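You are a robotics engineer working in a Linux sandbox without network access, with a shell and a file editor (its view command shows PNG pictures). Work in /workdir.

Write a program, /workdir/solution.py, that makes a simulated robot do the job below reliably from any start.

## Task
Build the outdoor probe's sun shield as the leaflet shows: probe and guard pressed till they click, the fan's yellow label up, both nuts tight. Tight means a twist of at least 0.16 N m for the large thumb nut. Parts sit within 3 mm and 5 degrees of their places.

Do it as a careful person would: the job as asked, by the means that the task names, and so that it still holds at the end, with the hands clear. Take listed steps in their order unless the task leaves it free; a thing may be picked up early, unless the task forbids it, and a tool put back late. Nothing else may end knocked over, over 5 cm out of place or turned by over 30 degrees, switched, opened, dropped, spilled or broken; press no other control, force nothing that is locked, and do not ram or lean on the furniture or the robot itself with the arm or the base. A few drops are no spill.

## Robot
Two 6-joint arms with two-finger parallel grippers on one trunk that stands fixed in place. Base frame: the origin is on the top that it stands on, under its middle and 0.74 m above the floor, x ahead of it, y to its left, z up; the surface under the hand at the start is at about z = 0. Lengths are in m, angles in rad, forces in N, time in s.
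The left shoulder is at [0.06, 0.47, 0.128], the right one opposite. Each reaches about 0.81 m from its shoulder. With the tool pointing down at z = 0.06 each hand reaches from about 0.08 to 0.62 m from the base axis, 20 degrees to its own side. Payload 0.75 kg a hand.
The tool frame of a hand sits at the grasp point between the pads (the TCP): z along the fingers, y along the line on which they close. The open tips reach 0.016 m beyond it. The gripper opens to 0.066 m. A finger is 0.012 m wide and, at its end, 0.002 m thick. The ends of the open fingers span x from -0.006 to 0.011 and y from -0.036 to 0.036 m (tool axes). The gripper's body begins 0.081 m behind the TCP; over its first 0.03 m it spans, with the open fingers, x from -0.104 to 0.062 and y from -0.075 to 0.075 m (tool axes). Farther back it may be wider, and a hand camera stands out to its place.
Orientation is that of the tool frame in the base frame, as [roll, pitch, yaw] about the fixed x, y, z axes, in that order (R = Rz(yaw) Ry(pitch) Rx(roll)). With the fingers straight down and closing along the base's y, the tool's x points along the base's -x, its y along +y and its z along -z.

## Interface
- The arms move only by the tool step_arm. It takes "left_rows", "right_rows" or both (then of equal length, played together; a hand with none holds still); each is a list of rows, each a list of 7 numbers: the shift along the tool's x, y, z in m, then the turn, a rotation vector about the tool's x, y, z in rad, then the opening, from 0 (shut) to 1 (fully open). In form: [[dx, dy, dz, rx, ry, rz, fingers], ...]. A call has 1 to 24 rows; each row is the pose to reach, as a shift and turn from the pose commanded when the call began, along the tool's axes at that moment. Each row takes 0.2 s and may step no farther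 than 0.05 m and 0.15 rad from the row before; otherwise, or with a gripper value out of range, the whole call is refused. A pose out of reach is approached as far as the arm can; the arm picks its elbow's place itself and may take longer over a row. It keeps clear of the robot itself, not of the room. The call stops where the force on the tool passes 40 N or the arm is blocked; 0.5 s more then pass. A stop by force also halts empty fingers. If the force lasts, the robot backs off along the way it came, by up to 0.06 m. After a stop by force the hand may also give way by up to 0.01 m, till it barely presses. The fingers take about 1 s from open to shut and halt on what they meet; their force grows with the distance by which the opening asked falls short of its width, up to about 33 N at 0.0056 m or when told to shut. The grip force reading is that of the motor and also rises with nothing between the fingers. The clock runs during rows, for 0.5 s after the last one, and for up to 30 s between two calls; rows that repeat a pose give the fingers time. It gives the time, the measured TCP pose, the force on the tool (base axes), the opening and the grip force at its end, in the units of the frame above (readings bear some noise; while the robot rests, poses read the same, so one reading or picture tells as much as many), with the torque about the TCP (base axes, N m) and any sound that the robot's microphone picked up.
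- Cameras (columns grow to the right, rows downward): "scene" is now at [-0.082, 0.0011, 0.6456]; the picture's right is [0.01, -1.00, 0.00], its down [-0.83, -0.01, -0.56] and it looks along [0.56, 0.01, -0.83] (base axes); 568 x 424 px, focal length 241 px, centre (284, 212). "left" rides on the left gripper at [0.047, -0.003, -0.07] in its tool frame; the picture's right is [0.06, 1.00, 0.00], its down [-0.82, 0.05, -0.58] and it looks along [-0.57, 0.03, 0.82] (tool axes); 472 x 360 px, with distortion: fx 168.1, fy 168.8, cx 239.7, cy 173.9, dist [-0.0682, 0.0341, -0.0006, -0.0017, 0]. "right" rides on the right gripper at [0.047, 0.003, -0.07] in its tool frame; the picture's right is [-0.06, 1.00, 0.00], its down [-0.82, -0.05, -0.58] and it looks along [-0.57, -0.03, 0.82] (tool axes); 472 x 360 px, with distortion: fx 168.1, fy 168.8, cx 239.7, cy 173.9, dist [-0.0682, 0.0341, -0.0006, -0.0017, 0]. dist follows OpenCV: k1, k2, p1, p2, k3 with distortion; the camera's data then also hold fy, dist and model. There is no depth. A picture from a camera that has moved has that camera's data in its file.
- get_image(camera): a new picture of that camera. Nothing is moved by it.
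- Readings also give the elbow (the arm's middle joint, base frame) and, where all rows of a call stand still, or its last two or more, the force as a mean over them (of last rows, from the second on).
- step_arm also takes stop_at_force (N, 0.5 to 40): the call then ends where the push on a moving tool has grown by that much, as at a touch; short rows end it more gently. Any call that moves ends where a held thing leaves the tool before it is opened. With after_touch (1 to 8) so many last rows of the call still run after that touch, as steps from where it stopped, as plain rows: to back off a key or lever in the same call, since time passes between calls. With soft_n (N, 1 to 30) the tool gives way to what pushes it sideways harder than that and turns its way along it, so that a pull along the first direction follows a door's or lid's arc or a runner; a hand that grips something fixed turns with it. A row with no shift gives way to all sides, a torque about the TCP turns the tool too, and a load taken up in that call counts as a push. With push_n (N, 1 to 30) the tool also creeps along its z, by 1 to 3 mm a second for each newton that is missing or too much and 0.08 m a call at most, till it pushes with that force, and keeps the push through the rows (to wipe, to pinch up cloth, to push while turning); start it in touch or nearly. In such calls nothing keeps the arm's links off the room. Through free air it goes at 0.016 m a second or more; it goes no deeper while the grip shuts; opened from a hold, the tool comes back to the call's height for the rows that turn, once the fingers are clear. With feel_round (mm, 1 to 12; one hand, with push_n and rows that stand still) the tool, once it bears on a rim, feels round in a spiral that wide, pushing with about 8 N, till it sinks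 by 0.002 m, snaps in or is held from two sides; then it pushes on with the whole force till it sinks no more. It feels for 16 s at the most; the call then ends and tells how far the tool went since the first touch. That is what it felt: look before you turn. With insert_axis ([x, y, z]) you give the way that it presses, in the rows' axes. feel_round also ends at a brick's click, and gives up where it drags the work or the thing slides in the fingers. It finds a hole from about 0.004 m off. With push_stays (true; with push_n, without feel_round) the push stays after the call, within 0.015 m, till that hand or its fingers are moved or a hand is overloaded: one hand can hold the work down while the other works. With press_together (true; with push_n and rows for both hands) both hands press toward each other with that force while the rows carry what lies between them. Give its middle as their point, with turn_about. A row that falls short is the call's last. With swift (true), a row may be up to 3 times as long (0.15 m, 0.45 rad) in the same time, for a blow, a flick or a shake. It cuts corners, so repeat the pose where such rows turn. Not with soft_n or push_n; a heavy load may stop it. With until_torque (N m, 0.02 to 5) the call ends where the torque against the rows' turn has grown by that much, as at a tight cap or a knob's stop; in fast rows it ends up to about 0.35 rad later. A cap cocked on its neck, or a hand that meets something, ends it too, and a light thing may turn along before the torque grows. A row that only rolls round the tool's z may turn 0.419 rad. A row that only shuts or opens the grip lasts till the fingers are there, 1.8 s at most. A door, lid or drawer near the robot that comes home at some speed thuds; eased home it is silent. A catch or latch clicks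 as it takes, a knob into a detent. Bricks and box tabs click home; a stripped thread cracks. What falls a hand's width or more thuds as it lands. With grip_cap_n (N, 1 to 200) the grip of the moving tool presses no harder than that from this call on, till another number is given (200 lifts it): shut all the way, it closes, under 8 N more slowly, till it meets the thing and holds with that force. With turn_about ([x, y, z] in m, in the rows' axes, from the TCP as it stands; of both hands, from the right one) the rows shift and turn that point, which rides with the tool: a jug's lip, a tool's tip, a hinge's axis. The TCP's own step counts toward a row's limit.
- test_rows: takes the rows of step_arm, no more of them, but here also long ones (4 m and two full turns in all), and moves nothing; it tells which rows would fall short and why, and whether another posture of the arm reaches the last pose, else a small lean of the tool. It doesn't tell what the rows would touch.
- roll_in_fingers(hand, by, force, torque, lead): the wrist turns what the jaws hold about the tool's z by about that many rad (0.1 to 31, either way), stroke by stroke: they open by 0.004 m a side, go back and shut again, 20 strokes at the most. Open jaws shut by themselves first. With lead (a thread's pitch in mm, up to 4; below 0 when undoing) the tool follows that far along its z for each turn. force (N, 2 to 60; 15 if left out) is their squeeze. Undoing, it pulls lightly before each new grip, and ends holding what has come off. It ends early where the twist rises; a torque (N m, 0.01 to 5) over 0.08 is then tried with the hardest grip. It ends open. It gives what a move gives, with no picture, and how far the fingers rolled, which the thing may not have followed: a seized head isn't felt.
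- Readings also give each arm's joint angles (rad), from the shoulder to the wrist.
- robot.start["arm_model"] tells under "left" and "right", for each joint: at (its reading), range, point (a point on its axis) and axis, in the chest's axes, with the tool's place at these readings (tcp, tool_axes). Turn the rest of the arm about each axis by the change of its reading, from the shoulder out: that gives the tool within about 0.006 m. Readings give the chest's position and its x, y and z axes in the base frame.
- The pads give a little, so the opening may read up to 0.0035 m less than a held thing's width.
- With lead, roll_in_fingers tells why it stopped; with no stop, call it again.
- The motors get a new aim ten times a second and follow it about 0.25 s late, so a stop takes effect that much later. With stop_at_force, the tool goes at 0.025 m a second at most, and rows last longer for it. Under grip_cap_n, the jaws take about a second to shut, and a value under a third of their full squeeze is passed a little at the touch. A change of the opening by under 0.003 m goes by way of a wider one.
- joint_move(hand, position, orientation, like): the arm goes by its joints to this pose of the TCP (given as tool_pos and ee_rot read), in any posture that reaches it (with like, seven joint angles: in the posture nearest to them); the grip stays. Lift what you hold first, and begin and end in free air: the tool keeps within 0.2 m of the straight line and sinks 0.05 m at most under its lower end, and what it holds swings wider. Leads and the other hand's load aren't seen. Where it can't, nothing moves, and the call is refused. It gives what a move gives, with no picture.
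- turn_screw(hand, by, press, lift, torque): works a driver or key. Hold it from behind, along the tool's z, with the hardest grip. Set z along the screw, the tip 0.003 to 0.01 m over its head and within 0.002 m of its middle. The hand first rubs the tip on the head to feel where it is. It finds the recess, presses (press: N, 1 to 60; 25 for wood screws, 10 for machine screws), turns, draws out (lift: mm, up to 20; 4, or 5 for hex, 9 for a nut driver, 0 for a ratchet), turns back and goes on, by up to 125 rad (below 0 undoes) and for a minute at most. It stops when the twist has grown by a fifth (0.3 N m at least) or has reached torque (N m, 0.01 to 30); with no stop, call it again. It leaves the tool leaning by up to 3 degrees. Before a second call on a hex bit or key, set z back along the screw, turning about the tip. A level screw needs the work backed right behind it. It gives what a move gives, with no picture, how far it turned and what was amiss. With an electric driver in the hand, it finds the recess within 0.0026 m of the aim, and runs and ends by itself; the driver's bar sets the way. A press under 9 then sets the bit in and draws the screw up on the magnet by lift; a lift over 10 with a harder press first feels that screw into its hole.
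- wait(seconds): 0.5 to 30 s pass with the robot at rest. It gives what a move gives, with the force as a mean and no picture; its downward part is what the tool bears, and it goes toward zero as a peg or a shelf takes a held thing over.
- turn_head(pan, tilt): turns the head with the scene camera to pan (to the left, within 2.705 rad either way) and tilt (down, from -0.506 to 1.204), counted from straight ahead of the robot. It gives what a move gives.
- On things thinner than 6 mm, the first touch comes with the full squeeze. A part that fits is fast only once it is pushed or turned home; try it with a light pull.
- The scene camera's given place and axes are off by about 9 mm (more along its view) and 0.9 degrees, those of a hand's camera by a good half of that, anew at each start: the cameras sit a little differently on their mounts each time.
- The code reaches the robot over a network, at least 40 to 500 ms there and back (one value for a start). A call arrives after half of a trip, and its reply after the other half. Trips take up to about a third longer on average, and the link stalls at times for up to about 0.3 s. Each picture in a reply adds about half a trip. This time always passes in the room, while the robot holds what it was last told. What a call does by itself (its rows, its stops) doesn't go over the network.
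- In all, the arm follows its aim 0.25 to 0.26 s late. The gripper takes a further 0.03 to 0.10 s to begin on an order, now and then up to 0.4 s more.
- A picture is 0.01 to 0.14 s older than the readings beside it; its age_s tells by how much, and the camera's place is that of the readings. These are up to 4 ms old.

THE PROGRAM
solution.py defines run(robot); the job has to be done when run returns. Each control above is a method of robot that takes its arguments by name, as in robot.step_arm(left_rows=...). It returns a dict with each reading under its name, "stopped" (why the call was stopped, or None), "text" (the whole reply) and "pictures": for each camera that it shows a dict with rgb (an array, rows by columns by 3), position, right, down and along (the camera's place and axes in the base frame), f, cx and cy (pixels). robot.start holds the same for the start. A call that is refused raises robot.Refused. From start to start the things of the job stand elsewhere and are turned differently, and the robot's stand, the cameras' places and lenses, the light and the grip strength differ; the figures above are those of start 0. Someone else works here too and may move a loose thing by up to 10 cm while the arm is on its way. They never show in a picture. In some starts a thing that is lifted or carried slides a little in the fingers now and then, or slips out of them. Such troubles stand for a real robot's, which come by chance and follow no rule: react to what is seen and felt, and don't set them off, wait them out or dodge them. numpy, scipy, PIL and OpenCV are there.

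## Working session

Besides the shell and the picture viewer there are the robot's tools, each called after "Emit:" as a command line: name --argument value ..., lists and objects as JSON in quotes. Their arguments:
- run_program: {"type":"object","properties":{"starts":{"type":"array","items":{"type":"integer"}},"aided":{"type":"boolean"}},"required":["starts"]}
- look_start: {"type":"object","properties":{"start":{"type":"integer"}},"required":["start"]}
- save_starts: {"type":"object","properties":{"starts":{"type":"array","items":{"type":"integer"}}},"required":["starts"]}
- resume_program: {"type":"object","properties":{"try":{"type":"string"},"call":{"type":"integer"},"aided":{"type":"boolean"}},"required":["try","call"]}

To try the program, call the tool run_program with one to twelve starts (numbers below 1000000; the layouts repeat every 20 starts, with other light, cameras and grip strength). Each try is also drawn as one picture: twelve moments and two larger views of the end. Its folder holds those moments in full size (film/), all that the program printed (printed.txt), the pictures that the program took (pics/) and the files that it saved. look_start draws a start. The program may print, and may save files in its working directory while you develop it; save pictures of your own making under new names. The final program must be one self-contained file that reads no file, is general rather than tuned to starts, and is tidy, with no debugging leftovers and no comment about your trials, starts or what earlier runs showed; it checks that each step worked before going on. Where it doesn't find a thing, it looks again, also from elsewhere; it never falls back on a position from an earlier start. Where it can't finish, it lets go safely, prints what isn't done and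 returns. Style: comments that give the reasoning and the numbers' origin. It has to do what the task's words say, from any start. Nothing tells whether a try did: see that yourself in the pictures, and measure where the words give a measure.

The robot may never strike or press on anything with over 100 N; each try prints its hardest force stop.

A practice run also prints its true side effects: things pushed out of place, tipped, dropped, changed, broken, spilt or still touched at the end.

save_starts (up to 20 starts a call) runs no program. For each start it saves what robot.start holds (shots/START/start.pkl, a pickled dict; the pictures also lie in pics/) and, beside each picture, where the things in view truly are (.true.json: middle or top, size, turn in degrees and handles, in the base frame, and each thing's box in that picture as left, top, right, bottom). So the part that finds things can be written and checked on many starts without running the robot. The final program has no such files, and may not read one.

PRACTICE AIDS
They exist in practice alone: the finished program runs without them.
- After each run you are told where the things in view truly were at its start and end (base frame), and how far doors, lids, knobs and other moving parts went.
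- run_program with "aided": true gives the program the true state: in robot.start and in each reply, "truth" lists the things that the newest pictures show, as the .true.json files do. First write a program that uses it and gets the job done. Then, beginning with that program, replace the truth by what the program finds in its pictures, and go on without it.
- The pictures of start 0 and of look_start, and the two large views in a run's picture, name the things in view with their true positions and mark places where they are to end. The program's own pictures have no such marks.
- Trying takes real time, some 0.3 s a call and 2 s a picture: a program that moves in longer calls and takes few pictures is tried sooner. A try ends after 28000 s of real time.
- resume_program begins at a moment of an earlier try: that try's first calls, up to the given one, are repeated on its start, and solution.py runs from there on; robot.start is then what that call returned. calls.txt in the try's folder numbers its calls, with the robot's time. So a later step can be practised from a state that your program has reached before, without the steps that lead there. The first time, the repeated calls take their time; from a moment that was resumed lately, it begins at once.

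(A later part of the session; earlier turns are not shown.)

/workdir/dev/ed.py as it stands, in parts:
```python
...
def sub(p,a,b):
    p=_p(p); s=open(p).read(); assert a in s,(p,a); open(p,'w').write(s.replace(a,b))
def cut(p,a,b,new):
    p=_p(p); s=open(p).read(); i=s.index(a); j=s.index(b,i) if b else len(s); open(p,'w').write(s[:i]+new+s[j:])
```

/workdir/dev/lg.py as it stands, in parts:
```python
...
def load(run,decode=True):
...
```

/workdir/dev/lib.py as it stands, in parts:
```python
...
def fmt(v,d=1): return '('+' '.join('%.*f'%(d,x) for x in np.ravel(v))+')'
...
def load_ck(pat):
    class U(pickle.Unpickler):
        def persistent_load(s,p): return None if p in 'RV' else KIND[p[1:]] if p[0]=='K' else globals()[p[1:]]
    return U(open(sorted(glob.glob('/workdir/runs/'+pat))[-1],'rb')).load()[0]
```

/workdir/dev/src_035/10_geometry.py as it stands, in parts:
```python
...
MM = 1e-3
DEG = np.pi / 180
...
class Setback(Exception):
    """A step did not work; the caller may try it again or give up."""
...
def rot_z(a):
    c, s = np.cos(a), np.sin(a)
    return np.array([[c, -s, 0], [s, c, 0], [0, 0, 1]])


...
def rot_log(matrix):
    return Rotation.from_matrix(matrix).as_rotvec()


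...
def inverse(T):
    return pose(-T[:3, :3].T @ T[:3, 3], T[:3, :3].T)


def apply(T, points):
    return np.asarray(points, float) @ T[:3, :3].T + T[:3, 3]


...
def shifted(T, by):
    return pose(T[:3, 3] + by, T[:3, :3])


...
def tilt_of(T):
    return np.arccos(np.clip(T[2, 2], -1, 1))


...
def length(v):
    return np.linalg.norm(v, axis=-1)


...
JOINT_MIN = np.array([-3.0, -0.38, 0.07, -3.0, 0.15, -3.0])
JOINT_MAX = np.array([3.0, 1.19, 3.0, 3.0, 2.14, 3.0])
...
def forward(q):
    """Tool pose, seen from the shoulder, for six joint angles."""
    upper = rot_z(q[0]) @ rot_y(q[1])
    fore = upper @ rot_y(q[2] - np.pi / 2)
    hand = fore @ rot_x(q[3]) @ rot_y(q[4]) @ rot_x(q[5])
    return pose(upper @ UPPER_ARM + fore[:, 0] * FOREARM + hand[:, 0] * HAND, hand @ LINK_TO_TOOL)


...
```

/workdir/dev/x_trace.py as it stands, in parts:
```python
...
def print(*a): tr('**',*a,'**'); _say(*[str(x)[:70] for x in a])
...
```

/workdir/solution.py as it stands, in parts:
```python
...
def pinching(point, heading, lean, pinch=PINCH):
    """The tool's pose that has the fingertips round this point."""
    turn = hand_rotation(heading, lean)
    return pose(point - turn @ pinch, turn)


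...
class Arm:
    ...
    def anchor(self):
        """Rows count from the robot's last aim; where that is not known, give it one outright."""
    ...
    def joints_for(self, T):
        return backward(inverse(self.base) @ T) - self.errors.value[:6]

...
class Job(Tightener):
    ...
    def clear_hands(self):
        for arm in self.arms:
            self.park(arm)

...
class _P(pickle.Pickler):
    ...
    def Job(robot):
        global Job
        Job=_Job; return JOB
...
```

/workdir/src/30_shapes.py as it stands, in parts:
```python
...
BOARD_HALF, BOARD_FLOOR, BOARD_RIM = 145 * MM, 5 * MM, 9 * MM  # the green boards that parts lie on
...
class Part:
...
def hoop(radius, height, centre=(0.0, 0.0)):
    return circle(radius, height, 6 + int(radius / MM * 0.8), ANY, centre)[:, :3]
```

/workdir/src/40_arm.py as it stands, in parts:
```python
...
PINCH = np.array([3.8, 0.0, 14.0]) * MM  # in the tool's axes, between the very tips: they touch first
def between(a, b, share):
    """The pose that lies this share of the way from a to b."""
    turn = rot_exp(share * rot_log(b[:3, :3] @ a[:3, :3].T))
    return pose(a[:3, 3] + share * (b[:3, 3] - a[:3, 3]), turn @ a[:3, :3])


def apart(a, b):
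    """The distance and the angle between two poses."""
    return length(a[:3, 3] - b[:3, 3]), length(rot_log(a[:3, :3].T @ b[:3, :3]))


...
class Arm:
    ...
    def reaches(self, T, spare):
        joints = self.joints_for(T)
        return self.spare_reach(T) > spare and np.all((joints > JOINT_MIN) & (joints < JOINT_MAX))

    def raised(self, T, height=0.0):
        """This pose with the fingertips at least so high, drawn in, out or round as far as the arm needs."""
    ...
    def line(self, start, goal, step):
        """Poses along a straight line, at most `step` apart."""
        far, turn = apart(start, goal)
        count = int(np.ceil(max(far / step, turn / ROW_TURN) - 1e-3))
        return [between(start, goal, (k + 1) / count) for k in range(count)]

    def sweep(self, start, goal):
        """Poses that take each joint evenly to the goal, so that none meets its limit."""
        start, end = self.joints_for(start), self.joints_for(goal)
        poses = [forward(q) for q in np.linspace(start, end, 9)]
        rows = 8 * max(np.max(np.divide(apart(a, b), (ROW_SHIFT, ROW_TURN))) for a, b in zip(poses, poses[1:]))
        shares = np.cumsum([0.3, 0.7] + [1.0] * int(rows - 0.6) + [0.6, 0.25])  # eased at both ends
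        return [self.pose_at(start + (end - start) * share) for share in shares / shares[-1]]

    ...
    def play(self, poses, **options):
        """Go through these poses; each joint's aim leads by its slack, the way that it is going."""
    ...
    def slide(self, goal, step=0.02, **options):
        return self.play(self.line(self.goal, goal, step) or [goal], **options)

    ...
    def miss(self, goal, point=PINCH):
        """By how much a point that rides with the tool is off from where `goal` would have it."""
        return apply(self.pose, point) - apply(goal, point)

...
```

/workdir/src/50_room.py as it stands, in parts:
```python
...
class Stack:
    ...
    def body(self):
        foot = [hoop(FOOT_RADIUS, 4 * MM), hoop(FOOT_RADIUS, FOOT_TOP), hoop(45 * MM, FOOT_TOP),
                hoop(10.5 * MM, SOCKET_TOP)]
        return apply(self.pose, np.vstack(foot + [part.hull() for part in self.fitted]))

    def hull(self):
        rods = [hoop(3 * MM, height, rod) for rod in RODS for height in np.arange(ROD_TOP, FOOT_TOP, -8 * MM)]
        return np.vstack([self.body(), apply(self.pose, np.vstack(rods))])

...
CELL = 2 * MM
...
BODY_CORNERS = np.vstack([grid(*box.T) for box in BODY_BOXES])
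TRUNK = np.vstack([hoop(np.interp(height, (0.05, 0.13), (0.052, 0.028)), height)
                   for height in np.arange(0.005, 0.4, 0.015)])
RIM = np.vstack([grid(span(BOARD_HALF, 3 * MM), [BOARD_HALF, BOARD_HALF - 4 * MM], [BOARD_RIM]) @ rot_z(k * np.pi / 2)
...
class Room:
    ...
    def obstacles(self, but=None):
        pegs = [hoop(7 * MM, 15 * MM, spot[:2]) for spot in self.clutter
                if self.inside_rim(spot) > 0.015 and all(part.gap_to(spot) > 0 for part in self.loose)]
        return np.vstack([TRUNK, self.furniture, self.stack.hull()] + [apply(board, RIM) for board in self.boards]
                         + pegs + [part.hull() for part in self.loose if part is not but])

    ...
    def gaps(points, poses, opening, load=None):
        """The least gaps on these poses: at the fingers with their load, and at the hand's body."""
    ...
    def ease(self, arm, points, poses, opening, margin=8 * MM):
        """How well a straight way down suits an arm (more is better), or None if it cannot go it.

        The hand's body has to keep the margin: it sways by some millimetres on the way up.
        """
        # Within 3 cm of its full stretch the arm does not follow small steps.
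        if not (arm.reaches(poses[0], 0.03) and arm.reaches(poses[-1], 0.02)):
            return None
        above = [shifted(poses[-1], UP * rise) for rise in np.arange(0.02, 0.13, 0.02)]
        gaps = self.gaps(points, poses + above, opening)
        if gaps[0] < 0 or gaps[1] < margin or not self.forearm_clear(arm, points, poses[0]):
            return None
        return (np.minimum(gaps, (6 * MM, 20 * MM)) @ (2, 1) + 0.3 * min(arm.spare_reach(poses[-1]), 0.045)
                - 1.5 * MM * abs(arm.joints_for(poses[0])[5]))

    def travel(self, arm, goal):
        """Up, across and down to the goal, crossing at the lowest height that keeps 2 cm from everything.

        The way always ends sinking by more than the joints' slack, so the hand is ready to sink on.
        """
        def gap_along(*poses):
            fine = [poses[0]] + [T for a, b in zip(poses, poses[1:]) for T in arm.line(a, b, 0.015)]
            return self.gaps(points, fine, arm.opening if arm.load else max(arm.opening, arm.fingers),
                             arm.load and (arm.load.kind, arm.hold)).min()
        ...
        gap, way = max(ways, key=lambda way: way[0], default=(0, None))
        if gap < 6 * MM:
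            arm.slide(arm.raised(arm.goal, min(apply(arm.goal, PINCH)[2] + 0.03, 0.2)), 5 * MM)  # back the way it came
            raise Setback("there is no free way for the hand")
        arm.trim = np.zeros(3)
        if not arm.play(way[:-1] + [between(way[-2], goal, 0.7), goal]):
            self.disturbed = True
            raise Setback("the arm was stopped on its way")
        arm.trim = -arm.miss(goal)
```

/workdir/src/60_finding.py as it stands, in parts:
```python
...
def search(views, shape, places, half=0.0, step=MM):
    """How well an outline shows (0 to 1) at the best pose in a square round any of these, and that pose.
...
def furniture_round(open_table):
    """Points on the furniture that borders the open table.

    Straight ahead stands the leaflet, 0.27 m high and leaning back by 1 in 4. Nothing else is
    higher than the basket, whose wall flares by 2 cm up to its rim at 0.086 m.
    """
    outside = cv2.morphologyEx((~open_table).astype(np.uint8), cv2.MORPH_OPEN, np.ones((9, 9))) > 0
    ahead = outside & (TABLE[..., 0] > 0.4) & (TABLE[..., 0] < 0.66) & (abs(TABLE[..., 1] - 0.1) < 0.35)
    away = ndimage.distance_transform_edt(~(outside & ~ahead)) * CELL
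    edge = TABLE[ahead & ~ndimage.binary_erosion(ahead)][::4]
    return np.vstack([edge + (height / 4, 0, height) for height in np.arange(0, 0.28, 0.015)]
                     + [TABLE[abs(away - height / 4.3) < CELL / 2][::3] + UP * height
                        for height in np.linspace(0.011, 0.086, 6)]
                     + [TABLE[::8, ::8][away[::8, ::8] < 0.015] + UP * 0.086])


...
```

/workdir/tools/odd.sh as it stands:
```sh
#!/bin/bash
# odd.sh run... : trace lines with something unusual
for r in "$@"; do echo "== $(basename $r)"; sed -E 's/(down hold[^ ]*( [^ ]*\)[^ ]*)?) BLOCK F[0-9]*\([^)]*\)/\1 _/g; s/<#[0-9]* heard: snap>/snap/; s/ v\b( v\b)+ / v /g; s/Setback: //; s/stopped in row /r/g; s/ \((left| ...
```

View /workdir/v/a.png

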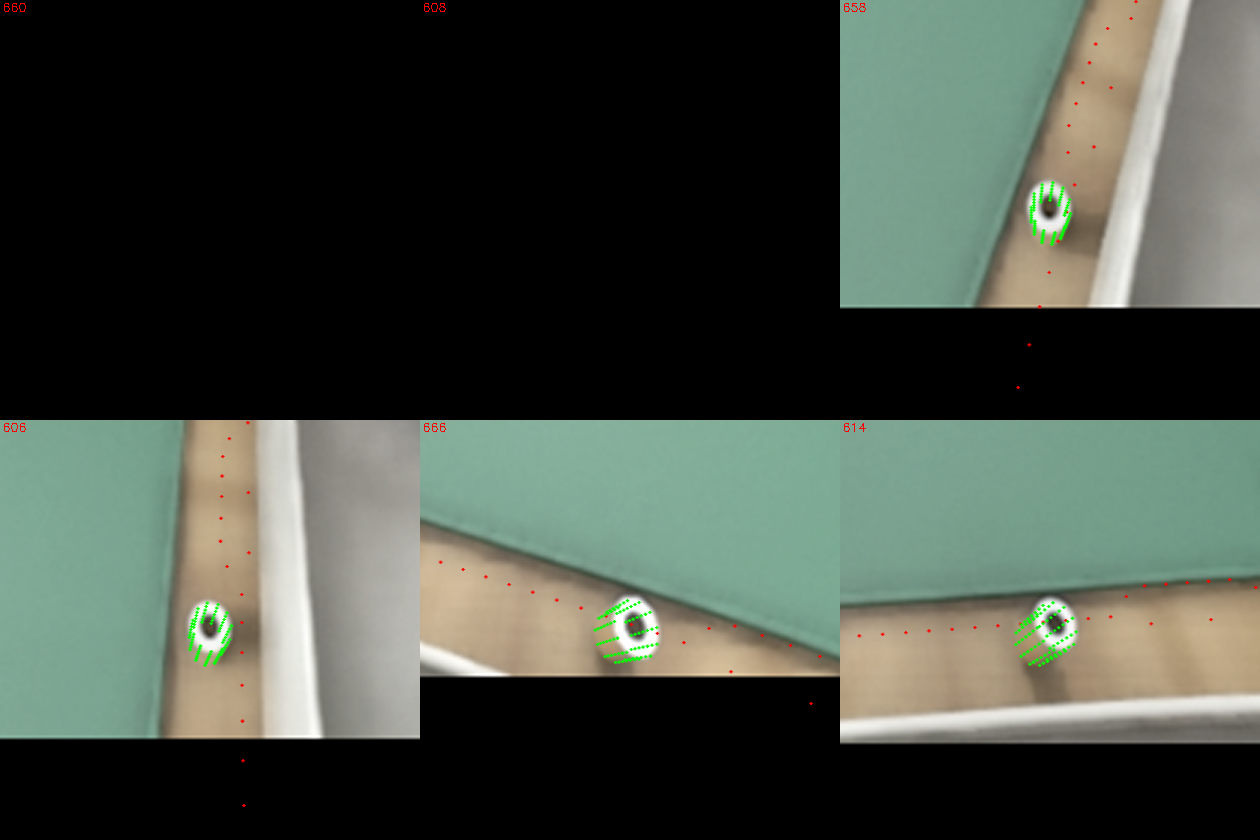

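```bash
cd /workdir && W=620 tools/odd.sh runs/035_start188 runs/035_start191 runs/035_start194 runs/035_start198
```

```text
== 035_start188
0 probe #53 stk88 [L30#56 loc80 v o10.5] <#66 DROP 8> ** the probe has slipped out of the fingers **
0 probe #69 AGAIN#69 anc0 stk85 stk79 stk85 SEEK probe 0.88 (172 -169 21)t0 true(-6.8 6.8 -15.5)T90 [L30#122 loc25 EXAM#124 SEEK probe 1.09 (156 -164 6)t90 true(9.2 2.2 -0.1)T90 ** the probe is not as it was **
1 probe gua #178 [R30#178 loc42 EXAM#181 SEEK probe 0.39 NONE true(8.6 5.0 0.5)T0 ** the probe guard is not as it was **
10 short spa #522 [R30#522 loc100 v o12.1] down <#533 DROP 6> ** the short spacer has slipped out of the fingers **
10 short spa #536 AGAIN#536 anc1 stk97 stk82 stk90 SEEK short 1.05 (726 -349 7)t90 true(-339.0 517.8 76.5)T0 SEEK roof 1.30 (65 63 14)t0 true(7.2 0.6 -0.0)T0 ** no hand can take the short spacer **
10 short spa #589 AGAIN#589 stk94 stk87 stk92 SEEK short 0.88 (726 -348 6)t90 true(-339.1 517.3 76.5)T0 ** no hand can take the short spacer **
10 short spa #693 AGAIN#693 stk93 stk84 stk93 SEEK short 0.79 (307 -267 13)t18 true(79.8 436.5 70.0)T0 [R30#744 loc15t18 EXAM#747 SEEK short 0.62 (308 -265 13)t0 true(78.8 434.4 70.0)T0 ** the short spacer is not as it was **
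10 short spa #754 [R30#754 loc27 EXAM#757 SEEK short 0.74 (307 -267 12)t20 true(80.3 436.4 71.5)T0 ** the short spacer is not as it was **
10 short spa #764 [R0#764 loc40t20 v(1.1 0.8 0.5) o11.3] down hold0/25 v @(180 31 8) [L30#778 loc17(1 -2 0) EXAM#782 SEEK short 0.60 (59 25 21)t90 true(328.4 144.3 62.5)T0 ** the short spacer is not as it was **
10 short spa #789 [L40#789 loc28(1 -2 -0)t90 EXAM#792 SEEK short 0.00 NONE truenone ** the short spacer is not as it was **
10 short spa #793 ** CRASH RuntimeError('dev abort') [('run', 2473), ('run', 2445), ('run', 2316), ('persist', 2302), ('new', 2355), ('_', 2434), ('next_step', 2282), ('fit_part', 2154), ('new', 2355), ('_', 2405)] ** ** real 2878 s cpu 389 s **
== 035_start191
3 short spa #132 [L30#132 loc100 v o11.7] <#141 DROP 10> ** the short spacer has slipped out of the fingers **
9 short spa #355 [R30#355 loc2 EXAM#358 SEEK short 0.95 (589 -308 8)t0 true(1.5 -0.3 0.0)T0 ** the short spacer is not as it was **
10 short spa #409 [L40#409 ** the arm was stopped on its way **
10 short spa #412 AGAIN#412 anc1 stk82 stk80 stk81 [L40e#465 ** the arm was stopped on its way **
10 short spa #467 AGAIN#467 anc1 stk87 stk83 stk81 [L40#520 ** the arm was stopped on its way **
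10 short spa #523 AGAIN#523 anc1 stk84 stk84 stk81 [L40e#576 ** the arm was stopped on its way **
10 short spa #578 AGAIN#578 anc2 stk82 stk83 stk84 [L40#631 ** the arm was stopped on its way **
10 short spa #634 AGAIN#634 anc1 stk85 stk82 stk82 [L40e#687 ** the arm was stopped on its way **
10 short spa #689 ** CRASH RuntimeError('dev abort') [('run', 2473), ('run', 2445), ('run', 2316), ('persist', 2302), ('new', 2355), ('_', 2434), ('next_step', 2282), ('fit_part', 2154), ('new', 2355), ('_', 2405)] ** ** real 2554 s cpu 313 s **
== 035_start194
2 louvre ri #126 [L0#126 loc97 loc98 v o32.6] <#135 DROP 15> ** the louvre ring has slipped out of the fingers **
8 louvre ri #338 [L-20#338 loc89t162 loc90t162 v o35.4] down hold18 v ** the louvre ring was tipped over and has to be found anew **
8 louvre ri #355 AGAIN#355 stk82 stk76 stk86 SEEK louvr 1.22 (2 161 9)t5 true(5.4 3.3 -1.6)T180 SEEK long  1.06 (389 -215 24)t0 true(5.8 3.6 -0.0)T0 [L0#407 ** there is no free way for the hand **
8 louvre ri #409 [L0#409 ** there is no free way for the hand **
8 louvre ri #431 [L0#431 ** there is no free way for the hand ** ** Not done: the louvre ring is not on, the short spacer is not on, the short spacer is not on, the fan deck is not on, the fan is not on, the long spacer is not on, the long spacer is not on, the roof is not on, the thumb nut is not on, the thumb nut is not on, the nuts are not both tight ** ** sim 1101 s, 433 calls ** ** real 1905 s cpu 218 s **
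== 035_start198
2 louvre ri #144 [L0#144 loc99 loc99 v o32.6] <#153 DROP 20> ** the louvre ring has slipped out of the fingers **
9 short spa #396 [L42#396 loc89 BLOCK F7(2.9 0.0 2.3) EXAM#405 SEEK short 0.85 (238 -196 15)t0 true(-1.4 2.0 -2.3)T0 ** the fingers do not get hold of the short spacer **
11 fan deck #479 [L0#479 loc96 loc96 v o44.2] <#488 DROP 17> ** the fan deck has slipped out of the fingers **
11 fan deck #491 AGAIN#491 anc0 stk59 stk61 stk61 SEEK fan d 1.00 (400 181 49)t42 true(-2.1 2.5 -0.9)T42 ** no hand can take the fan deck **
11 fan deck #543 AGAIN#543 stk63 stk62 stk63 SEEK fan d 0.90 (422 170 24)t31 true(-24.4 13.5 23.6)T42 [L30#593 loc12t31 loc16t31 EXAM#595 SEEK fan d 1.02 (399 169 35)t137 true(-1.0 13.6 12.6)T42 ** the fan deck is not as it was **
11 fan deck #602 ** no hand can take the fan deck **
11 fan deck #603 AGAIN#603 stk58 stk62 stk63 SEEK fan d 0.90 (399 180 54)t50 true(-0.8 3.0 -5.7)T42 ** no hand can take the fan deck **
11 fan deck #655 AGAIN#655 stk60 stk62 stk63 SEEK fan d 0.91 (402 157 28)t151 true(-4.1 25.9 20.3)T42 ** no hand can take the fan deck **
11 fan deck #706 AGAIN#706 stk61 stk60 stk60 SEEK fan d 0.80 (522 223 45)t55 true(-124.2 -39.9 2.8)T42 ** no hand can take the fan deck **
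11 fan deck #757 ** CRASH RuntimeError('dev abort') [('run', 2473), ('run', 2445), ('run', 2316), ('persist', 2302), ('new', 2355), ('_', 2434), ('next_step', 2282), ('fit_part', 2154), ('new', 2355), ('_', 2405)] ** ** real 2941 s cpu 425 s **
```

```bash
cd /workdir && cat > /tmp/a.py <<'E'
exec(open('/workdir/dev/lib.py').read())
L=[x for x in lg.load('/workdir/runs/035_start191')[1:] if x[0]!='note']
for n in (409,410,411,412,465,466):
    name,kw,o=L[n-1]; print(n,name,{k:(len(v) if isinstance(v,list) else v) for k,v in kw.items()},o.get('stopped'),fmt(np.array(o.get('left_tool_pos',0))*1e3,0),fmt(o.get('left_joint angles',0),2), [l for l in o['text'].split('\n') if 'reach' in l or 'stop' in l])
b=load_ck('035_start191/ck_*_409_10.pkl')
for p in b.room.loose: print(p.kind.name, fmt(p.middle*1e3), p.failed, round(tilt_of(p.pose)/DEG))
print(JOINT_MIN,JOINT_MAX)
E
OMP_NUM_THREADS=1 python /tmp/a.py; grep -n "JOINT_M" src/10_geometry.py; grep "^3 " runs/035_start191/trace.txt | cut -c1-400; cat dev/x_drop.py dev/x_stress.py
```

```text
409 wait {'seconds': 0.5} None (302 127 192) (0.94 0.07 0.00 1.62 0.03 1.24 -0.06) []
410 step_arm {'left_rows': 24} None (29 62 73) (1.33 0.22 0.00 2.02 0.91 0.94 -1.94) []
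411 step_arm {'left_rows': 3} None (29 61 63) (1.33 0.24 0.00 2.03 0.93 0.93 -1.97) ["left hand out of reach, approached as far as the arm can: row 1 (row 1: the arm would meet the robot's body; short by 0.004 m and 0.0 rad)"]
412 wait {'seconds': 0.5} None (29 62 63) (1.33 0.24 0.00 2.03 0.93 0.93 -1.97) []
465 get_image {'camera': 'left'} None (0) (0.00) []
466 step_arm {'left_rows': 19} None (23 70 68) (1.90 0.07 0.00 2.23 -1.02 0.57 1.60) ["left hand out of reach, approached as far as the arm can: row 17 (row 17: the arm would meet the robot's body; short by 0.013 m and 0.0 rad)"]
fan deck (432.8 313.7 17.0) [] 0
roof (430.9 -81.6 19.0) [] 0
fan (136.8 -21.6 10.0) [] 0
thumb nut (178.5 276.8 7.0) [] 0
thumb nut (334.8 -122.5 12.0) [] 0
long spacer (336.0 -208.0 24.0) [] 0
long spacer (505.2 158.8 19.0) [] 0
short spacer (20.9 65.8 6.5) [] 90
[ -3.0  -0.4   0.1  -3.0   0.1  -3.0] [  3.0   1.2   3.0   3.0   2.1   3.0]
110:JOINT_MIN = np.array([-3.0, -0.38, 0.07, -3.0, 0.15, -3.0])
111:JOINT_MAX = np.array([3.0, 1.19, 3.0, 3.0, 2.14, 3.0])
3 short spa #132 [L30#132 loc100 v o11.7] <#141 DROP 10> ** Setback: the short spacer has slipped out of the fingers **
3 short spa #144 AGAIN#144 anc1 stk89 stk84 stk79 SEEK short 1.21 (21 66 6)t90 true(2.1 -1.8 -0.5)T90 [L30#196 loc100 v o11.9] hold75 stk80 tip71 v v BLOCK F8(-0.2 0.2 6.3) p3 wig0.0 BLOCK F7(-0.2 0.2 6.3) p-2 p3 wig-3.1 v v |#223 stk81 sit100 ok TRUE(-0.0 0.0 0.6)T0

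# ---- experiment: let parts fall out at a random row of their carry ----
import random
DROP={'row':None}
def inject(robot):
    plain=robot.step_arm
    def step_arm(**kw):
        s='left' if 'left_rows' in kw else 'right'; a=getattr(JOB,s); rows=kw[s+'_rows']
        if a.load and DROP['row'] is not None and any(f.name=='travel' for f in __import__('traceback').extract_stack()):
            k=min(DROP['row'],len(rows)-1) if len(rows)<24 else DROP['row']
            if k<len(rows):
                rows=[r[:6]+[r[6] if i<k-1 else (a.width+5*MM)/WIDEST] for i,r in enumerate(rows[:k+2])]
                plain(**{s+'_rows':rows}); o=plain(**{s+'_rows':[[0]*7]}); DROP['row']=None
                return dict(o,stopped='injected',text=o['text']+'\nDROP %d'%k)
            DROP['row']-=len(rows)
        return plain(**kw)
    robot.step_arm=step_arm
    return random.Random(int(robot.start['left_tool_pos'][0]*1e4)*7+int(robot.start['left_tool_pos'][1]*1e4))
MAXAGAIN=12

_run1=run
def run(robot):
    rnd=inject(robot); todo=set(rnd.sample([0,1,2,3,5,7,8,10,11,12,13,14,15,16,17],2)); old=Builder.fetch
    def fetch(b,kind,rod):
        n=len(b.room.stack.fitted)
        if n in todo: todo.remove(n); DROP['row']=rnd.randint(2,22)
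        return old(b,kind,rod)
    Builder.fetch=fetch; _run1(robot)
MAXAGAIN=6
```

```bash
cd /workdir; ls shots | tr '\n' ' '; python - <<'E'
import json,glob
for s in range(20):
    f=glob.glob(f'shots/{s}/pics/*scene*.true.json')+glob.glob(f'shots/{s}/*scene*.true.json')
    if not f: continue
    d=json.load(open(f[0])); d=d if isinstance(d,list) else d.get('things',d)
    for t in d:
        if 'basket' in str(t): print(s,{k:v for k,v in t.items() if k!='box'})
E
```

```text
0 1 10 100 101 102 103 104 105 106 107 108 109 11 110 111 112 113 114 115 116 117 118 119 12 120 121 122 123 124 125 126 127 128 129 13 130 131 132 133 134 135 136 137 138 139 14 140 141 142 143 144 145 146 147 148 149 15 150 151 152 153 154 155 156 157 158 159 16 160 161 162 163 164 165 166 167 168 169 17 170 171 172 173 174 175 176 177 178 179 18 19 2 3 4 5 6 7 8 9 
```

```bash
cd /workdir && cat > /tmp/a.py <<'E'
exec(open('/workdir/dev/lib.py').read())
for r in sorted(glob.glob('/workdir/runs/03[25]_*')):
    L=lg.load(r); T=None; foot=None
    for name,kw,o in L:
        for t in (o or {}).get('truth') or []:
            if 'basket' in str(t): T=t
            if foot is None and 'foot' in str(t): foot=t
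        if T: break
    b=load_ck(os.path.basename(r)+'/ck_*_53_0.pkl') if glob.glob(r+'/ck_*_53_0.pkl') else None
    if b is None: continue
    F=b.room.furniture; ys=[]
    for x in (.25,.35,.45,.55):
        n=F[(abs(F[:,0]-x)<.01)&(F[:,2]>.08)&(F[:,1]<-.2)]; ys.append(n[:,1].max() if len(n) else 0)
    if r.endswith('180'): print(T,foot)
    print(r[-3:],T and [np.round(v,3).tolist() for k,v in T.items() if k in('middle','size','turn','turn_deg','centre')],fmt(np.array(ys)*1e3,0),'frame',fmt((b.room.stack.position-np.array(foot.get('middle',foot.get('centre'))))[:2]*1e3,0))
E
OMP_NUM_THREADS=1 python /tmp/a.py
```

```text
{'name': 'washing basket', 'centre': [0.422, -0.478, 0.043], 'size': [0.3, 0.44, 0.085], 'yaw': -90.0, 'tilt': 0, 'foot_top_z': [0.0, 0.085]} {'name': 'shield foot', 'centre': [0.367, 0.107, 0.073], 'size': [0.13, 0.13, 0.146], 'yaw': -90.0, 'tilt': 0, 'foot_top_z': [0.0, 0.146]}
180 [[0.422, -0.478, 0.043], [0.3, 0.44, 0.085]] (-316 -316 -316 -318) frame (-5 0)
181 None (-314 -316 -316 -318) frame (2 -1)
182 [[0.422, -0.478, 0.043], [0.3, 0.44, 0.085]] (-318 -318 -320 -322) frame (0 -1)
183 None (-370 -370 -370 -372) frame (2 -3)
184 [[0.422, -0.478, 0.043], [0.3, 0.44, 0.085]] (-316 -316 -316 -318) frame (1 1)
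185 None (-316 -316 -316 -318) frame (2 -0)
186 None (-320 -320 -320 -326) frame (-5 0)
187 [[0.422, -0.478, 0.043], [0.3, 0.44, 0.085]] (-316 -316 -316 -318) frame (3 1)
195 None (-316 -318 -318 -318) frame (-5 -1)
197 [[0.422, -0.478, 0.043], [0.3, 0.44, 0.085]] (-312 -312 -310 -312) frame (0 5)
188 [[0.422, -0.478, 0.043], [0.3, 0.44, 0.085]] (-318 -318 -320 -322) frame (-6 -4)
189 [[0.422, -0.478, 0.043], [0.3, 0.44, 0.085]] (-314 -314 -314 -314) frame (-3 2)
190 [[0.422, -0.478, 0.043], [0.3, 0.44, 0.085]] (-312 -312 -312 -314) frame (-8 3)
191 [[0.422, -0.478, 0.043], [0.3, 0.44, 0.085]] (-312 -312 -314 -314) frame (-1 2)
192 [[0.422, -0.478, 0.043], [0.3, 0.44, 0.085]] (-318 -318 -316 -320) frame (0 -2)
193 [[0.422, -0.528, 0.043], [0.3, 0.44, 0.085]] (-368 -370 -370 -372) frame (-8 -1)
194 None (-320 -320 -322 -324) frame (-6 -3)
196 [[0.422, -0.478, 0.043], [0.3, 0.44, 0.085]] (-318 -312 -320 -322) frame (1 -4)
198 [[0.422, -0.478, 0.043], [0.3, 0.44, 0.085]] (-318 -320 -320 -324) frame (3 -3)
199 [[0.422, -0.478, 0.043], [0.3, 0.44, 0.085]] (-318 -318 -318 -320) frame (-3 -1)
```

```bash
cd /workdir && cat > /tmp/a.py <<'E'
exec(open('/workdir/dev/lib.py').read())
L=[x for x in lg.load('/workdir/runs/035_start188')[1:] if x[0]!='note']
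last=None
for n in range(520,len(L)):
    name,kw,o=L[n-1]
    s=sorted(fmt(np.array(t['centre'])*1e3,0)+str(t['tilt']) for t in o.get('truth') or [] if 'short' in t['name'] and length(np.array(t['centre'][:2])-(.387,.13))>.07)
    if s!=last or 530<n<536: print(n,name,s,o.get('heard'),fmt(np.array(o.get('right_tool_pos',0))*1e3,0))
    last=s
E
OMP_NUM_THREADS=1 python /tmp/a.py | head -30
```

```text
520 step_arm [] None (349 -463 239)
526 get_image ['(633 -192 8)0'] None (0)
531 step_arm ['(633 -192 8)0'] None (629 -195 31)
532 step_arm ['(737 -341 6)90'] None (627 -194 215)
533 step_arm ['(737 -341 6)90'] None (628 -194 216)
534 step_arm ['(737 -341 6)90'] None (627 -194 215)
535 step_arm ['(737 -341 6)90'] None (628 -193 244)
541 get_image [] None (0)
545 get_image ['(737 -341 6)90'] None (0)
551 get_image [] None (0)
575 get_image ['(737 -341 6)90'] None (0)
577 get_image [] None (0)
597 get_image ['(737 -341 6)90'] None (0)
601 get_image [] None (0)
625 get_image ['(737 -341 6)90'] None (0)
627 get_image [] None (0)
645 get_image ['(737 -341 6)90'] None (0)
655 get_image [] None (0)
697 get_image ['(737 -341 6)90'] None (0)
699 get_image [] None (0)
701 get_image ['(737 -341 6)90'] None (0)
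707 get_image [] None (0)
731 get_image ['(737 -341 6)90'] None (0)
733 get_image [] None (0)
749 get_image ['(737 -341 6)90'] None (0)
751 get_image [] None (0)
757 get_image ['(737 -341 6)90'] None (0)
761 get_image [] None (0)
766 get_image ['(737 -341 6)90'] None (0)
773 get_image [] None (0)
```

```bash
cd /workdir && cat > dev/x_body.py <<'E'

def run(robot):
    import re
    job=Job(robot); job.clear_hands()
    first=True
    for arm,bear in ((job.left,70),(job.left,0),(job.right,-70),(job.left,-40)):
        arm.anchor()
        for lean in (0,20,40,-30):
            out=[]
            for rel in (0,45,90,135,180,-135,-90,-45):
                rs=np.arange(0.2,0.04,-0.008)
                Ts=[pinching(rot_z(bear*DEG)@(r,0,0.02),(bear+180+rel)*DEG,lean*DEG) for r in rs]
                steps=[inverse(forward(arm.told))@forward(arm.joints_for(T)) for T in Ts]
                rows=[np.r_[T[:3,3],rot_log(T[:3,:3]),1].tolist() for T in steps]
                try: o=robot.test_rows(**{arm.side+'_rows':rows})
                except robot.Refused as e: print(e); continue
                if first: print({k:v for k,v in o.items() if k!='pictures'}); first=False
                open('body.txt','a').write('%s %d %d %d | %s\n'%(arm.side,bear,lean,rel,o['text'].replace('\n',' / ')))
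E
cat src/*.py dev/x_body.py > solution.py; grep -n "def hand_rotation" -A8 src/10_geometry.py
```

```text
100:def hand_rotation(heading, lean=0.0):
101-    """Fingers down, the camera looking toward `heading`; `lean` swings the tips that way."""
102-    return rot_z(heading) @ rot_y(-lean) @ np.diag([-1.0, 1.0, -1.0])
103-
104-
105-# Link lengths and, less a margin, joint ranges as robot.start["arm_model"] gives them.
106-SHOULDER = {"left": np.array([0.06, 0.47, 0.1278]), "right": np.array([0.06, -0.47, 0.1278])}
107-UPPER_ARM = np.array([0.0596, 0.0, 0.3])
108-FOREARM, HAND = 0.3, 0.1998
```

Emit:
run_program --starts '[191]' --aided true

```text
start 191: the program ran to its end; ended at 22 s after 136 calls; force stops 0; side effects: none; picture: runs/036_start191/film.png
truly, at the start (base frame, m): shield foot middle [0.312, 0.114, 0.073], turned -145.0 degrees; louvre ring middle [0.291, 0.448, 0.012], turned -89.0 degrees; short spacer middle [0.083, -0.091, 0.008], turned 159.0 degrees; louvre ring middle [0.294, 0.308, 0.012], turned -89.0 degrees; short spacer middle [0.265, -0.131, 0.013], turned -53.0 degrees; louvre ring middle [0.431, 0.452, 0.012], turned -89.0 degrees; short spacer middle [0.199, 0.118, 0.008], turned 101.0 degrees; short spacer middle [0.143, -0.107, 0.008], turned 26.0 degrees; fan deck middle [0.434, 0.312, 0.017], turned -89.0 degrees; small fan middle [0.139, -0.023, 0.01], turned 16.0 degrees; shield roof middle [0.432, -0.083, 0.019], turned -90.0 degrees; long spacer middle [0.507, 0.156, 0.019], turned 73.0 degrees; long spacer middle [0.336, -0.209, 0.024], turned -71.0 degrees; long probe middle [0.497, 0.023, 0.022], turned 125.0 degrees; sintered probe guard middle [0.174, 0.17, 0.013], turned -8.0 degrees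; large thumb nut middle [0.179, 0.275, 0.007], turned -167.0 degrees
truly, at the end (base frame, m): shield foot middle [0.312, 0.114, 0.073], turned -145.0 degrees; louvre ring middle [0.291, 0.448, 0.012], turned -89.0 degrees; short spacer middle [0.083, -0.091, 0.008], turned 159.0 degrees; louvre ring middle [0.294, 0.308, 0.012], turned -89.0 degrees; short spacer middle [0.265, -0.131, 0.013], turned -53.0 degrees; louvre ring middle [0.431, 0.452, 0.012], turned -89.0 degrees; short spacer middle [0.143, -0.107, 0.008], turned 26.0 degrees; fan deck middle [0.434, 0.312, 0.017], turned -89.0 degrees; small fan middle [0.139, -0.023, 0.01], turned 16.0 degrees; shield roof middle [0.432, -0.083, 0.019], turned -90.0 degrees; long spacer middle [0.507, 0.156, 0.019], turned 73.0 degrees; long spacer middle [0.336, -0.209, 0.024], turned -71.0 degrees; long probe middle [0.497, 0.023, 0.022], turned 125.0 degrees; sintered probe guard middle [0.174, 0.17, 0.013], turned -8.0 degrees; large thumb nut middle [0.179, 0.275, 0.007], turned -167.0 degrees; large thumb nut middle [0.336, -0.123, 0.012], turned -136.0 degrees
 hand would fall short': "row 10, 11, 12, 13, 14, 15, 16, 17, 18, 19, 20 (row 10: the arm would meet the robot's body; short by 0.004 m and 0.0 rad; no clear posture reaches the last pose from here)", 'truth': [{'name': 'shield foot', 'centre': [0.312, 0.114, 0.073], 'size': [0.13, 0.13, 0.146], 'yaw': -145.0, 'tilt': 0, 'foot_top_z': [0.0, 0.146]}, {'name': 'louvre ring', 'centre': [0.291, 0.448, 0.012], 'size': [0.12, 0.117, 0.014], 'yaw': -89.0, 'tilt': 0, 'foot_top_z': [0.005, 0.019]}, {'name': 'short spacer', 'centre': [0.083, -0.091, 0.008], 'size': [0.013, 0.013, 0.016], 'yaw': 159.0, 'tilt': 0, 'foot_top_z': [0.0, 0.016]}, {'name': 'louvre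 ring', 'centre': [0.294, 0.308, 0.012], 'size': [0.12, 0.117, 0.014], 'yaw': -89.0, 'tilt': 0, 'foot_top_z': [0.005, 0.019]}, {'name': 'short spacer', 'centre': [0.265, -0.131, 0.013], 'size': [0.013, 0.013, 0.016], 'yaw': -53.0, 'tilt': 0, 'foot_top_z': [0.005, 0.021]}, {'name': 'louvre ring', 'centre': [0.431, 0.452, 0.012], 'size': [0.12, 0.117, 0.014], 'yaw': -89.0, 'tilt': 0, 'foot_top_z': [0.005, 0.019]}, {'name': 'short spacer', 'centre': [0.199, 0.118, 0.008], 'size': [0.013, 0.013, 0.016], 'yaw': 101.0, 'tilt': 0, 'foot_top_z': [0.0, 0.016]}, {'name': 'short spacer', 'centre': [0.143, -0.107, 0.008], 'size': [0.013, 0.013, 0.016], 'yaw': 26.0, 'tilt': 0, 'foot_top_z': [0.0, 0.016]}, {'name': 'fan deck', 'centre': [0.434, 0.312, 0.017], 'size': [0.12, 0.117, 0.024], 'yaw': -89.0, 'tilt': 0, 'foot_top_z': [0.005, 0.029]}, {'name': 'small fan', 'centre': [0.139, -0.023, 0.01], 'size': [0.04, 0.04, 0.02], 'yaw': 16.0, 'tilt': 0, 'foot_top_z': [0.0, 0.02]}, {'name': 'shield roof', 'centre': [0.432, -0.083, 0.019], 'size': [0.12, 0.117, 0.028], 'yaw': -90.0, 'tilt': 0, 'foot_top_z': [0.005, 0.034]}, {'name': 'long spacer', 'centre': [0.507, 0.156, 0.019], 'size': [0.013, 0.013, 0.038], 'yaw': 73.0, 'tilt': 0, 'foot_top_z': [0.0, 0.038]}, {'name': 'long spacer', 'centre': [0.336, -0.209, 0.024], 'size': [0.013, 0.013, 0.038], 'yaw': -71.0, 'tilt': 0, 'foot_top_z': [0.005, 0.043]}, {'name': 'long probe', 'centre': [0.497, 0.023, 0.022], 'size': [0.012, 0.012, 0.043], 'yaw': 125.0, 'tilt': 0, 'foot_top_z': [0.0, 0.043]}, {'name': 'sintered probe guard', 'centre': [0.174, 0.17, 0.013], 'size': [0.013, 0.013, 0.025], 'yaw': -8.0, 'tilt': 0, 'foot_top_z': [0.0, 0.025]}, {'name': 'large thumb nut', 'centre': [0.179, 0.275, 0.007], 'size': [0.025, 0.024, 0.014], 'yaw': -167.0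, 'tilt': 0, 'foot_top_z': [0.0, 0.014]}]}
```

```bash
cd /workdir && cat > /tmp/a.py <<'E'
exec(open('/workdir/dev/lib.py').read())
import re,collections
R=collections.OrderedDict(); rs=np.arange(0.2,0.04,-0.008)
for l in open('/workdir/runs/036_start191/body.txt'):
    a,t=l.split('|'); s,bear,lean,rel=a.split(); m=re.search(r"\(row (\d+): ([^;]*); short by ([\d.]+)",t)
    bear,lean,rel=int(bear),int(lean),int(rel)
    own=[r for r in np.arange(.04,.2,.002) if np.all(Room.gaps(TRUNK,[pinching(rot_z(bear*DEG)@(r,0,0.02),(bear+180+rel)*DEG,lean*DEG)],.024)>(0,.008))]
    R.setdefault((s,bear,lean),[]).append(('  - ' if not m else '%3.0f%s'%((rs[int(m[1])-1]+float(m[3]))*1e3,'b' if 'body' in m[2] else '?'))+'/%3.0f'%(min(own,default=0)*1e3))
print('rel 0 45 90 135 180 -135 -90 -45')
for k,v in R.items(): print('%5s %3d %3d'%k,'  '.join(v))
E
OMP_NUM_THREADS=1 python /tmp/a.py; head -2 runs/036_start191/body.txt | cut -c1-400
```

```text
rel 0 45 90 135 180 -135 -90 -45
 left  70   0 132b/148   95b/ 94  101b/116   88b/ 88   76b/102  268?/ 88  339?/116   95b/ 94
 left  70  20  77b/102   83b/ 82  101b/112  106b/126  121b/138  263?/126  324?/112   83b/ 82
 left  70  40   - / 52   77b/ 66  101b/ 82  139b/158  164b/194  258?/158  309?/ 82   77b/ 64
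 left  70 -30 201b/  0  132b/150  101b/ 98   77b/ 66    - / 52  275?/ 68  362?/ 98  132b/150
 left   0   0 388?/148   95b/ 94  101b/116   88b/ 88   72b/102   88b/ 88  101b/116  300?/ 94
 left   0  20 372?/102   83b/ 84  101b/112  106b/126  121b/138  106b/126  101b/112  296?/ 84
 left   0  40 360?/ 50   77b/ 66  101b/ 82  140b/158  157b/194  140b/158  206?/ 82  290?/ 66
 left   0 -30 420?/  0  132b/152  102b/ 98   77b/ 66    - / 52   77b/ 66  101b/ 98  317?/152
right -70   0 132b/148   95b/ 94  340?/116  268?/ 88   76b/102   89b/ 88  101b/116   95b/ 94
right -70  20  76b/102   83b/ 82  324?/112  263?/126  121b/138  105b/126  101b/112   83b/ 82
right -70  40   - / 52   77b/ 64  309?/ 82  258?/158  165b/194  140b/158  101b/ 82   77b/ 66
right -70 -30 201b/  0  131b/150  362?/ 98  275?/ 68    - / 52   77b/ 66  101b/ 98  132b/150
 left -40   0 372?/148   95b/ 94  101b/116   89b/ 88   73b/102   89b/ 88  101b/116  194?/ 94
 left -40  20 351?/102   83b/ 84  101b/112  106b/126  121b/138  109b/126  101b/112  198?/ 84
 left -40  40 333?/ 54   77b/ 64  101b/ 82  139b/158  158b/194  186b/158  156b/ 82  207?/ 66
 left -40 -30 395?/  0  165b/150  132b/ 98  125b/ 68    - / 54   77b/ 66  101b/ 98  153?/152
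left 70 0 0 | left hand would fall short: row 10, 11, 12, 13, 14, 15, 16, 17, 18, 19, 20 (row 10: the arm would meet the robot's body; short by 0.004 m and 0.0 rad; no clear posture reaches the last pose from here)
left 70 0 45 | left hand would fall short: row 15, 16, 17, 18, 19, 20 (row 15: the arm would meet the robot's body; short by 0.007 m and 0.0 rad; no clear posture reaches the last pose from here)
```

```bash
cd /workdir && cat > /tmp/e.py <<'E'
exec(open('dev/ed.py').read())
sub('60','''higher than the basket, whose wall flares by 2 cm up to its rim at 0.086 m.''','''higher than the basket, whose wall flares by 1 cm up to its rim at 0.086 m.''')
sub('60','abs(away - height / 4.3) < CELL / 2','abs(away - height / 8) < CELL / 2')
sub('60','away[::8, ::8] < 0.015','away[::8, ::8] < 0.008')
sub('50','''TRUNK = np.vstack([hoop(np.interp(height, (0.05, 0.13), (0.052, 0.028)), height)
                   for height in np.arange(0.005, 0.4, 0.015)])''','''TRUNK = np.vstack([hoop(np.interp(height, (0.05, 0.13), (0.06, 0.03)), height)
                   for height in np.arange(0.005, 0.4, 0.015)])  # as far out as test_rows keeps the hands from it''')
sub('50','''        if not (arm.reaches(poses[0], 0.03) and arm.reaches(poses[-1], 0.02)):
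            return None
''','''        if not (arm.reaches(poses[0], 0.03) and arm.reaches(poses[-1], 0.02)):
            return None
        if any(np.all(np.less(apart(poses[-1], T), (0.03, 20 * DEG))) for T in arm.barred):
            return None
''')
cut('50','''    def travel(self, arm, goal):''','''        arm.trim = -arm.miss(goal)''','''    def ways_to(self, arm, goal):
        """Ways up, across and down to the goal, each with its least gap in crossing; the plainest first.

        They end sinking by more than the joints' slack, so the hand is ready to sink on.
        """
        def gap_along(*poses):
            fine = [poses[0]] + [T for a, b in zip(poses, poses[1:]) for T in arm.line(a, b, 0.015)]
            return self.gaps(points, fine, arm.opening if arm.load else max(arm.opening, arm.fingers),
                             arm.load and (arm.load.kind, arm.hold)).min()

        def climb(low, height, slant):
            """The first 3 cm go straight up, off a peg or a rod."""
            rise = max(height - apply(low, PINCH)[2] - 0.03, 0)
            bend = arm.raised(low, height - rise)
            poses = low, bend, arm.raised(shifted(bend, slant * rise), height)
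            # Both ends were chosen with a free way up, give or take 3 mm; but it may bend where the reach ends.
            return poses if gap_along(*poses) > -3 * MM or not slant.any() and gap_along(low) < MM else None

        points = self.obstacles()
        hanging = Part(arm.load.kind, arm.hold).hull() if arm.load else PINCH[None]
        heights = sorted({max(apply(goal, PINCH)[2] + 0.02, height) for height in (0.07, 0.11, 0.15, 0.19, 0.22)})
        plumb, aslant = np.zeros(3), [rot_z(k * np.pi / 3)[:, 0] * 0.7 for k in range(6)]
        slants = [(plumb, plumb)] + [pair for slant in aslant for pair in ((slant, plumb), (plumb, slant))]
        for (leaving, arriving), height in itertools.product(slants, heights):
            up, down = climb(arm.goal, height, leaving), climb(goal, height, arriving)
            if up and down:
                across = arm.sweep(up[2], down[2])
                gap = min([gap_along(up[2], *across)] + [apply(T, hanging)[:, 2].min() - BOARD_RIM for T in across])
                up, down = up if leaving.any() else up[::2], down[::-1] if arriving.any() else down[::-2]
                yield gap, arm.lines(up, 0.025) + across + arm.lines(down, 0.02)

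    def travel(self, arm, goal):
        """Go by the first way that keeps 2 cm from everything, else by the widest."""
        if arm.adrift:
            arm.anchor()
        widest, way = 6 * MM, None
        for gap, poses in self.ways_to(arm, goal):
            if gap > widest:
                widest, way = gap, poses
            if gap >= 0.02:
                break
        if way is None:
            arm.barred.append(goal)
            arm.slide(arm.raised(arm.goal, min(apply(arm.goal, PINCH)[2] + 0.03, 0.2)), 5 * MM)  # back the way it came
            raise Setback("there is no free way for the hand")
        arm.trim = np.zeros(3)
        if not arm.play(way[:-1] + [between(way[-2], goal, 0.7), goal]):
            if arm.reply["stopped"]:
                self.disturbed = True
            else:  # the robot would not let it go there
                arm.barred.append(goal)
            raise Setback("the arm was stopped on its way")
''')
E
cat dev/ed.py
```

```text
import glob
def _p(p): return p if '/' in p else glob.glob('/workdir/src/%s_*.py'%p)[0]
def sub(p,a,b):
    p=_p(p); s=open(p).read(); assert a in s,(p,a); open(p,'w').write(s.replace(a,b))
def cut(p,a,b,new):
    p=_p(p); s=open(p).read(); i=s.index(a); j=s.index(b,i) if b else len(s); open(p,'w').write(s[:i]+new+s[j:])
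```

```bash
cd /workdir && diff -rq src dev/src_035; ls -la /tmp/e.py; wc -l /tmp/e.py; grep -n "barred" src/*.py | head
```

```text
-rw-r--r-- 1 agent agent 4165 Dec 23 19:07 /tmp/e.py
67 /tmp/e.py
```

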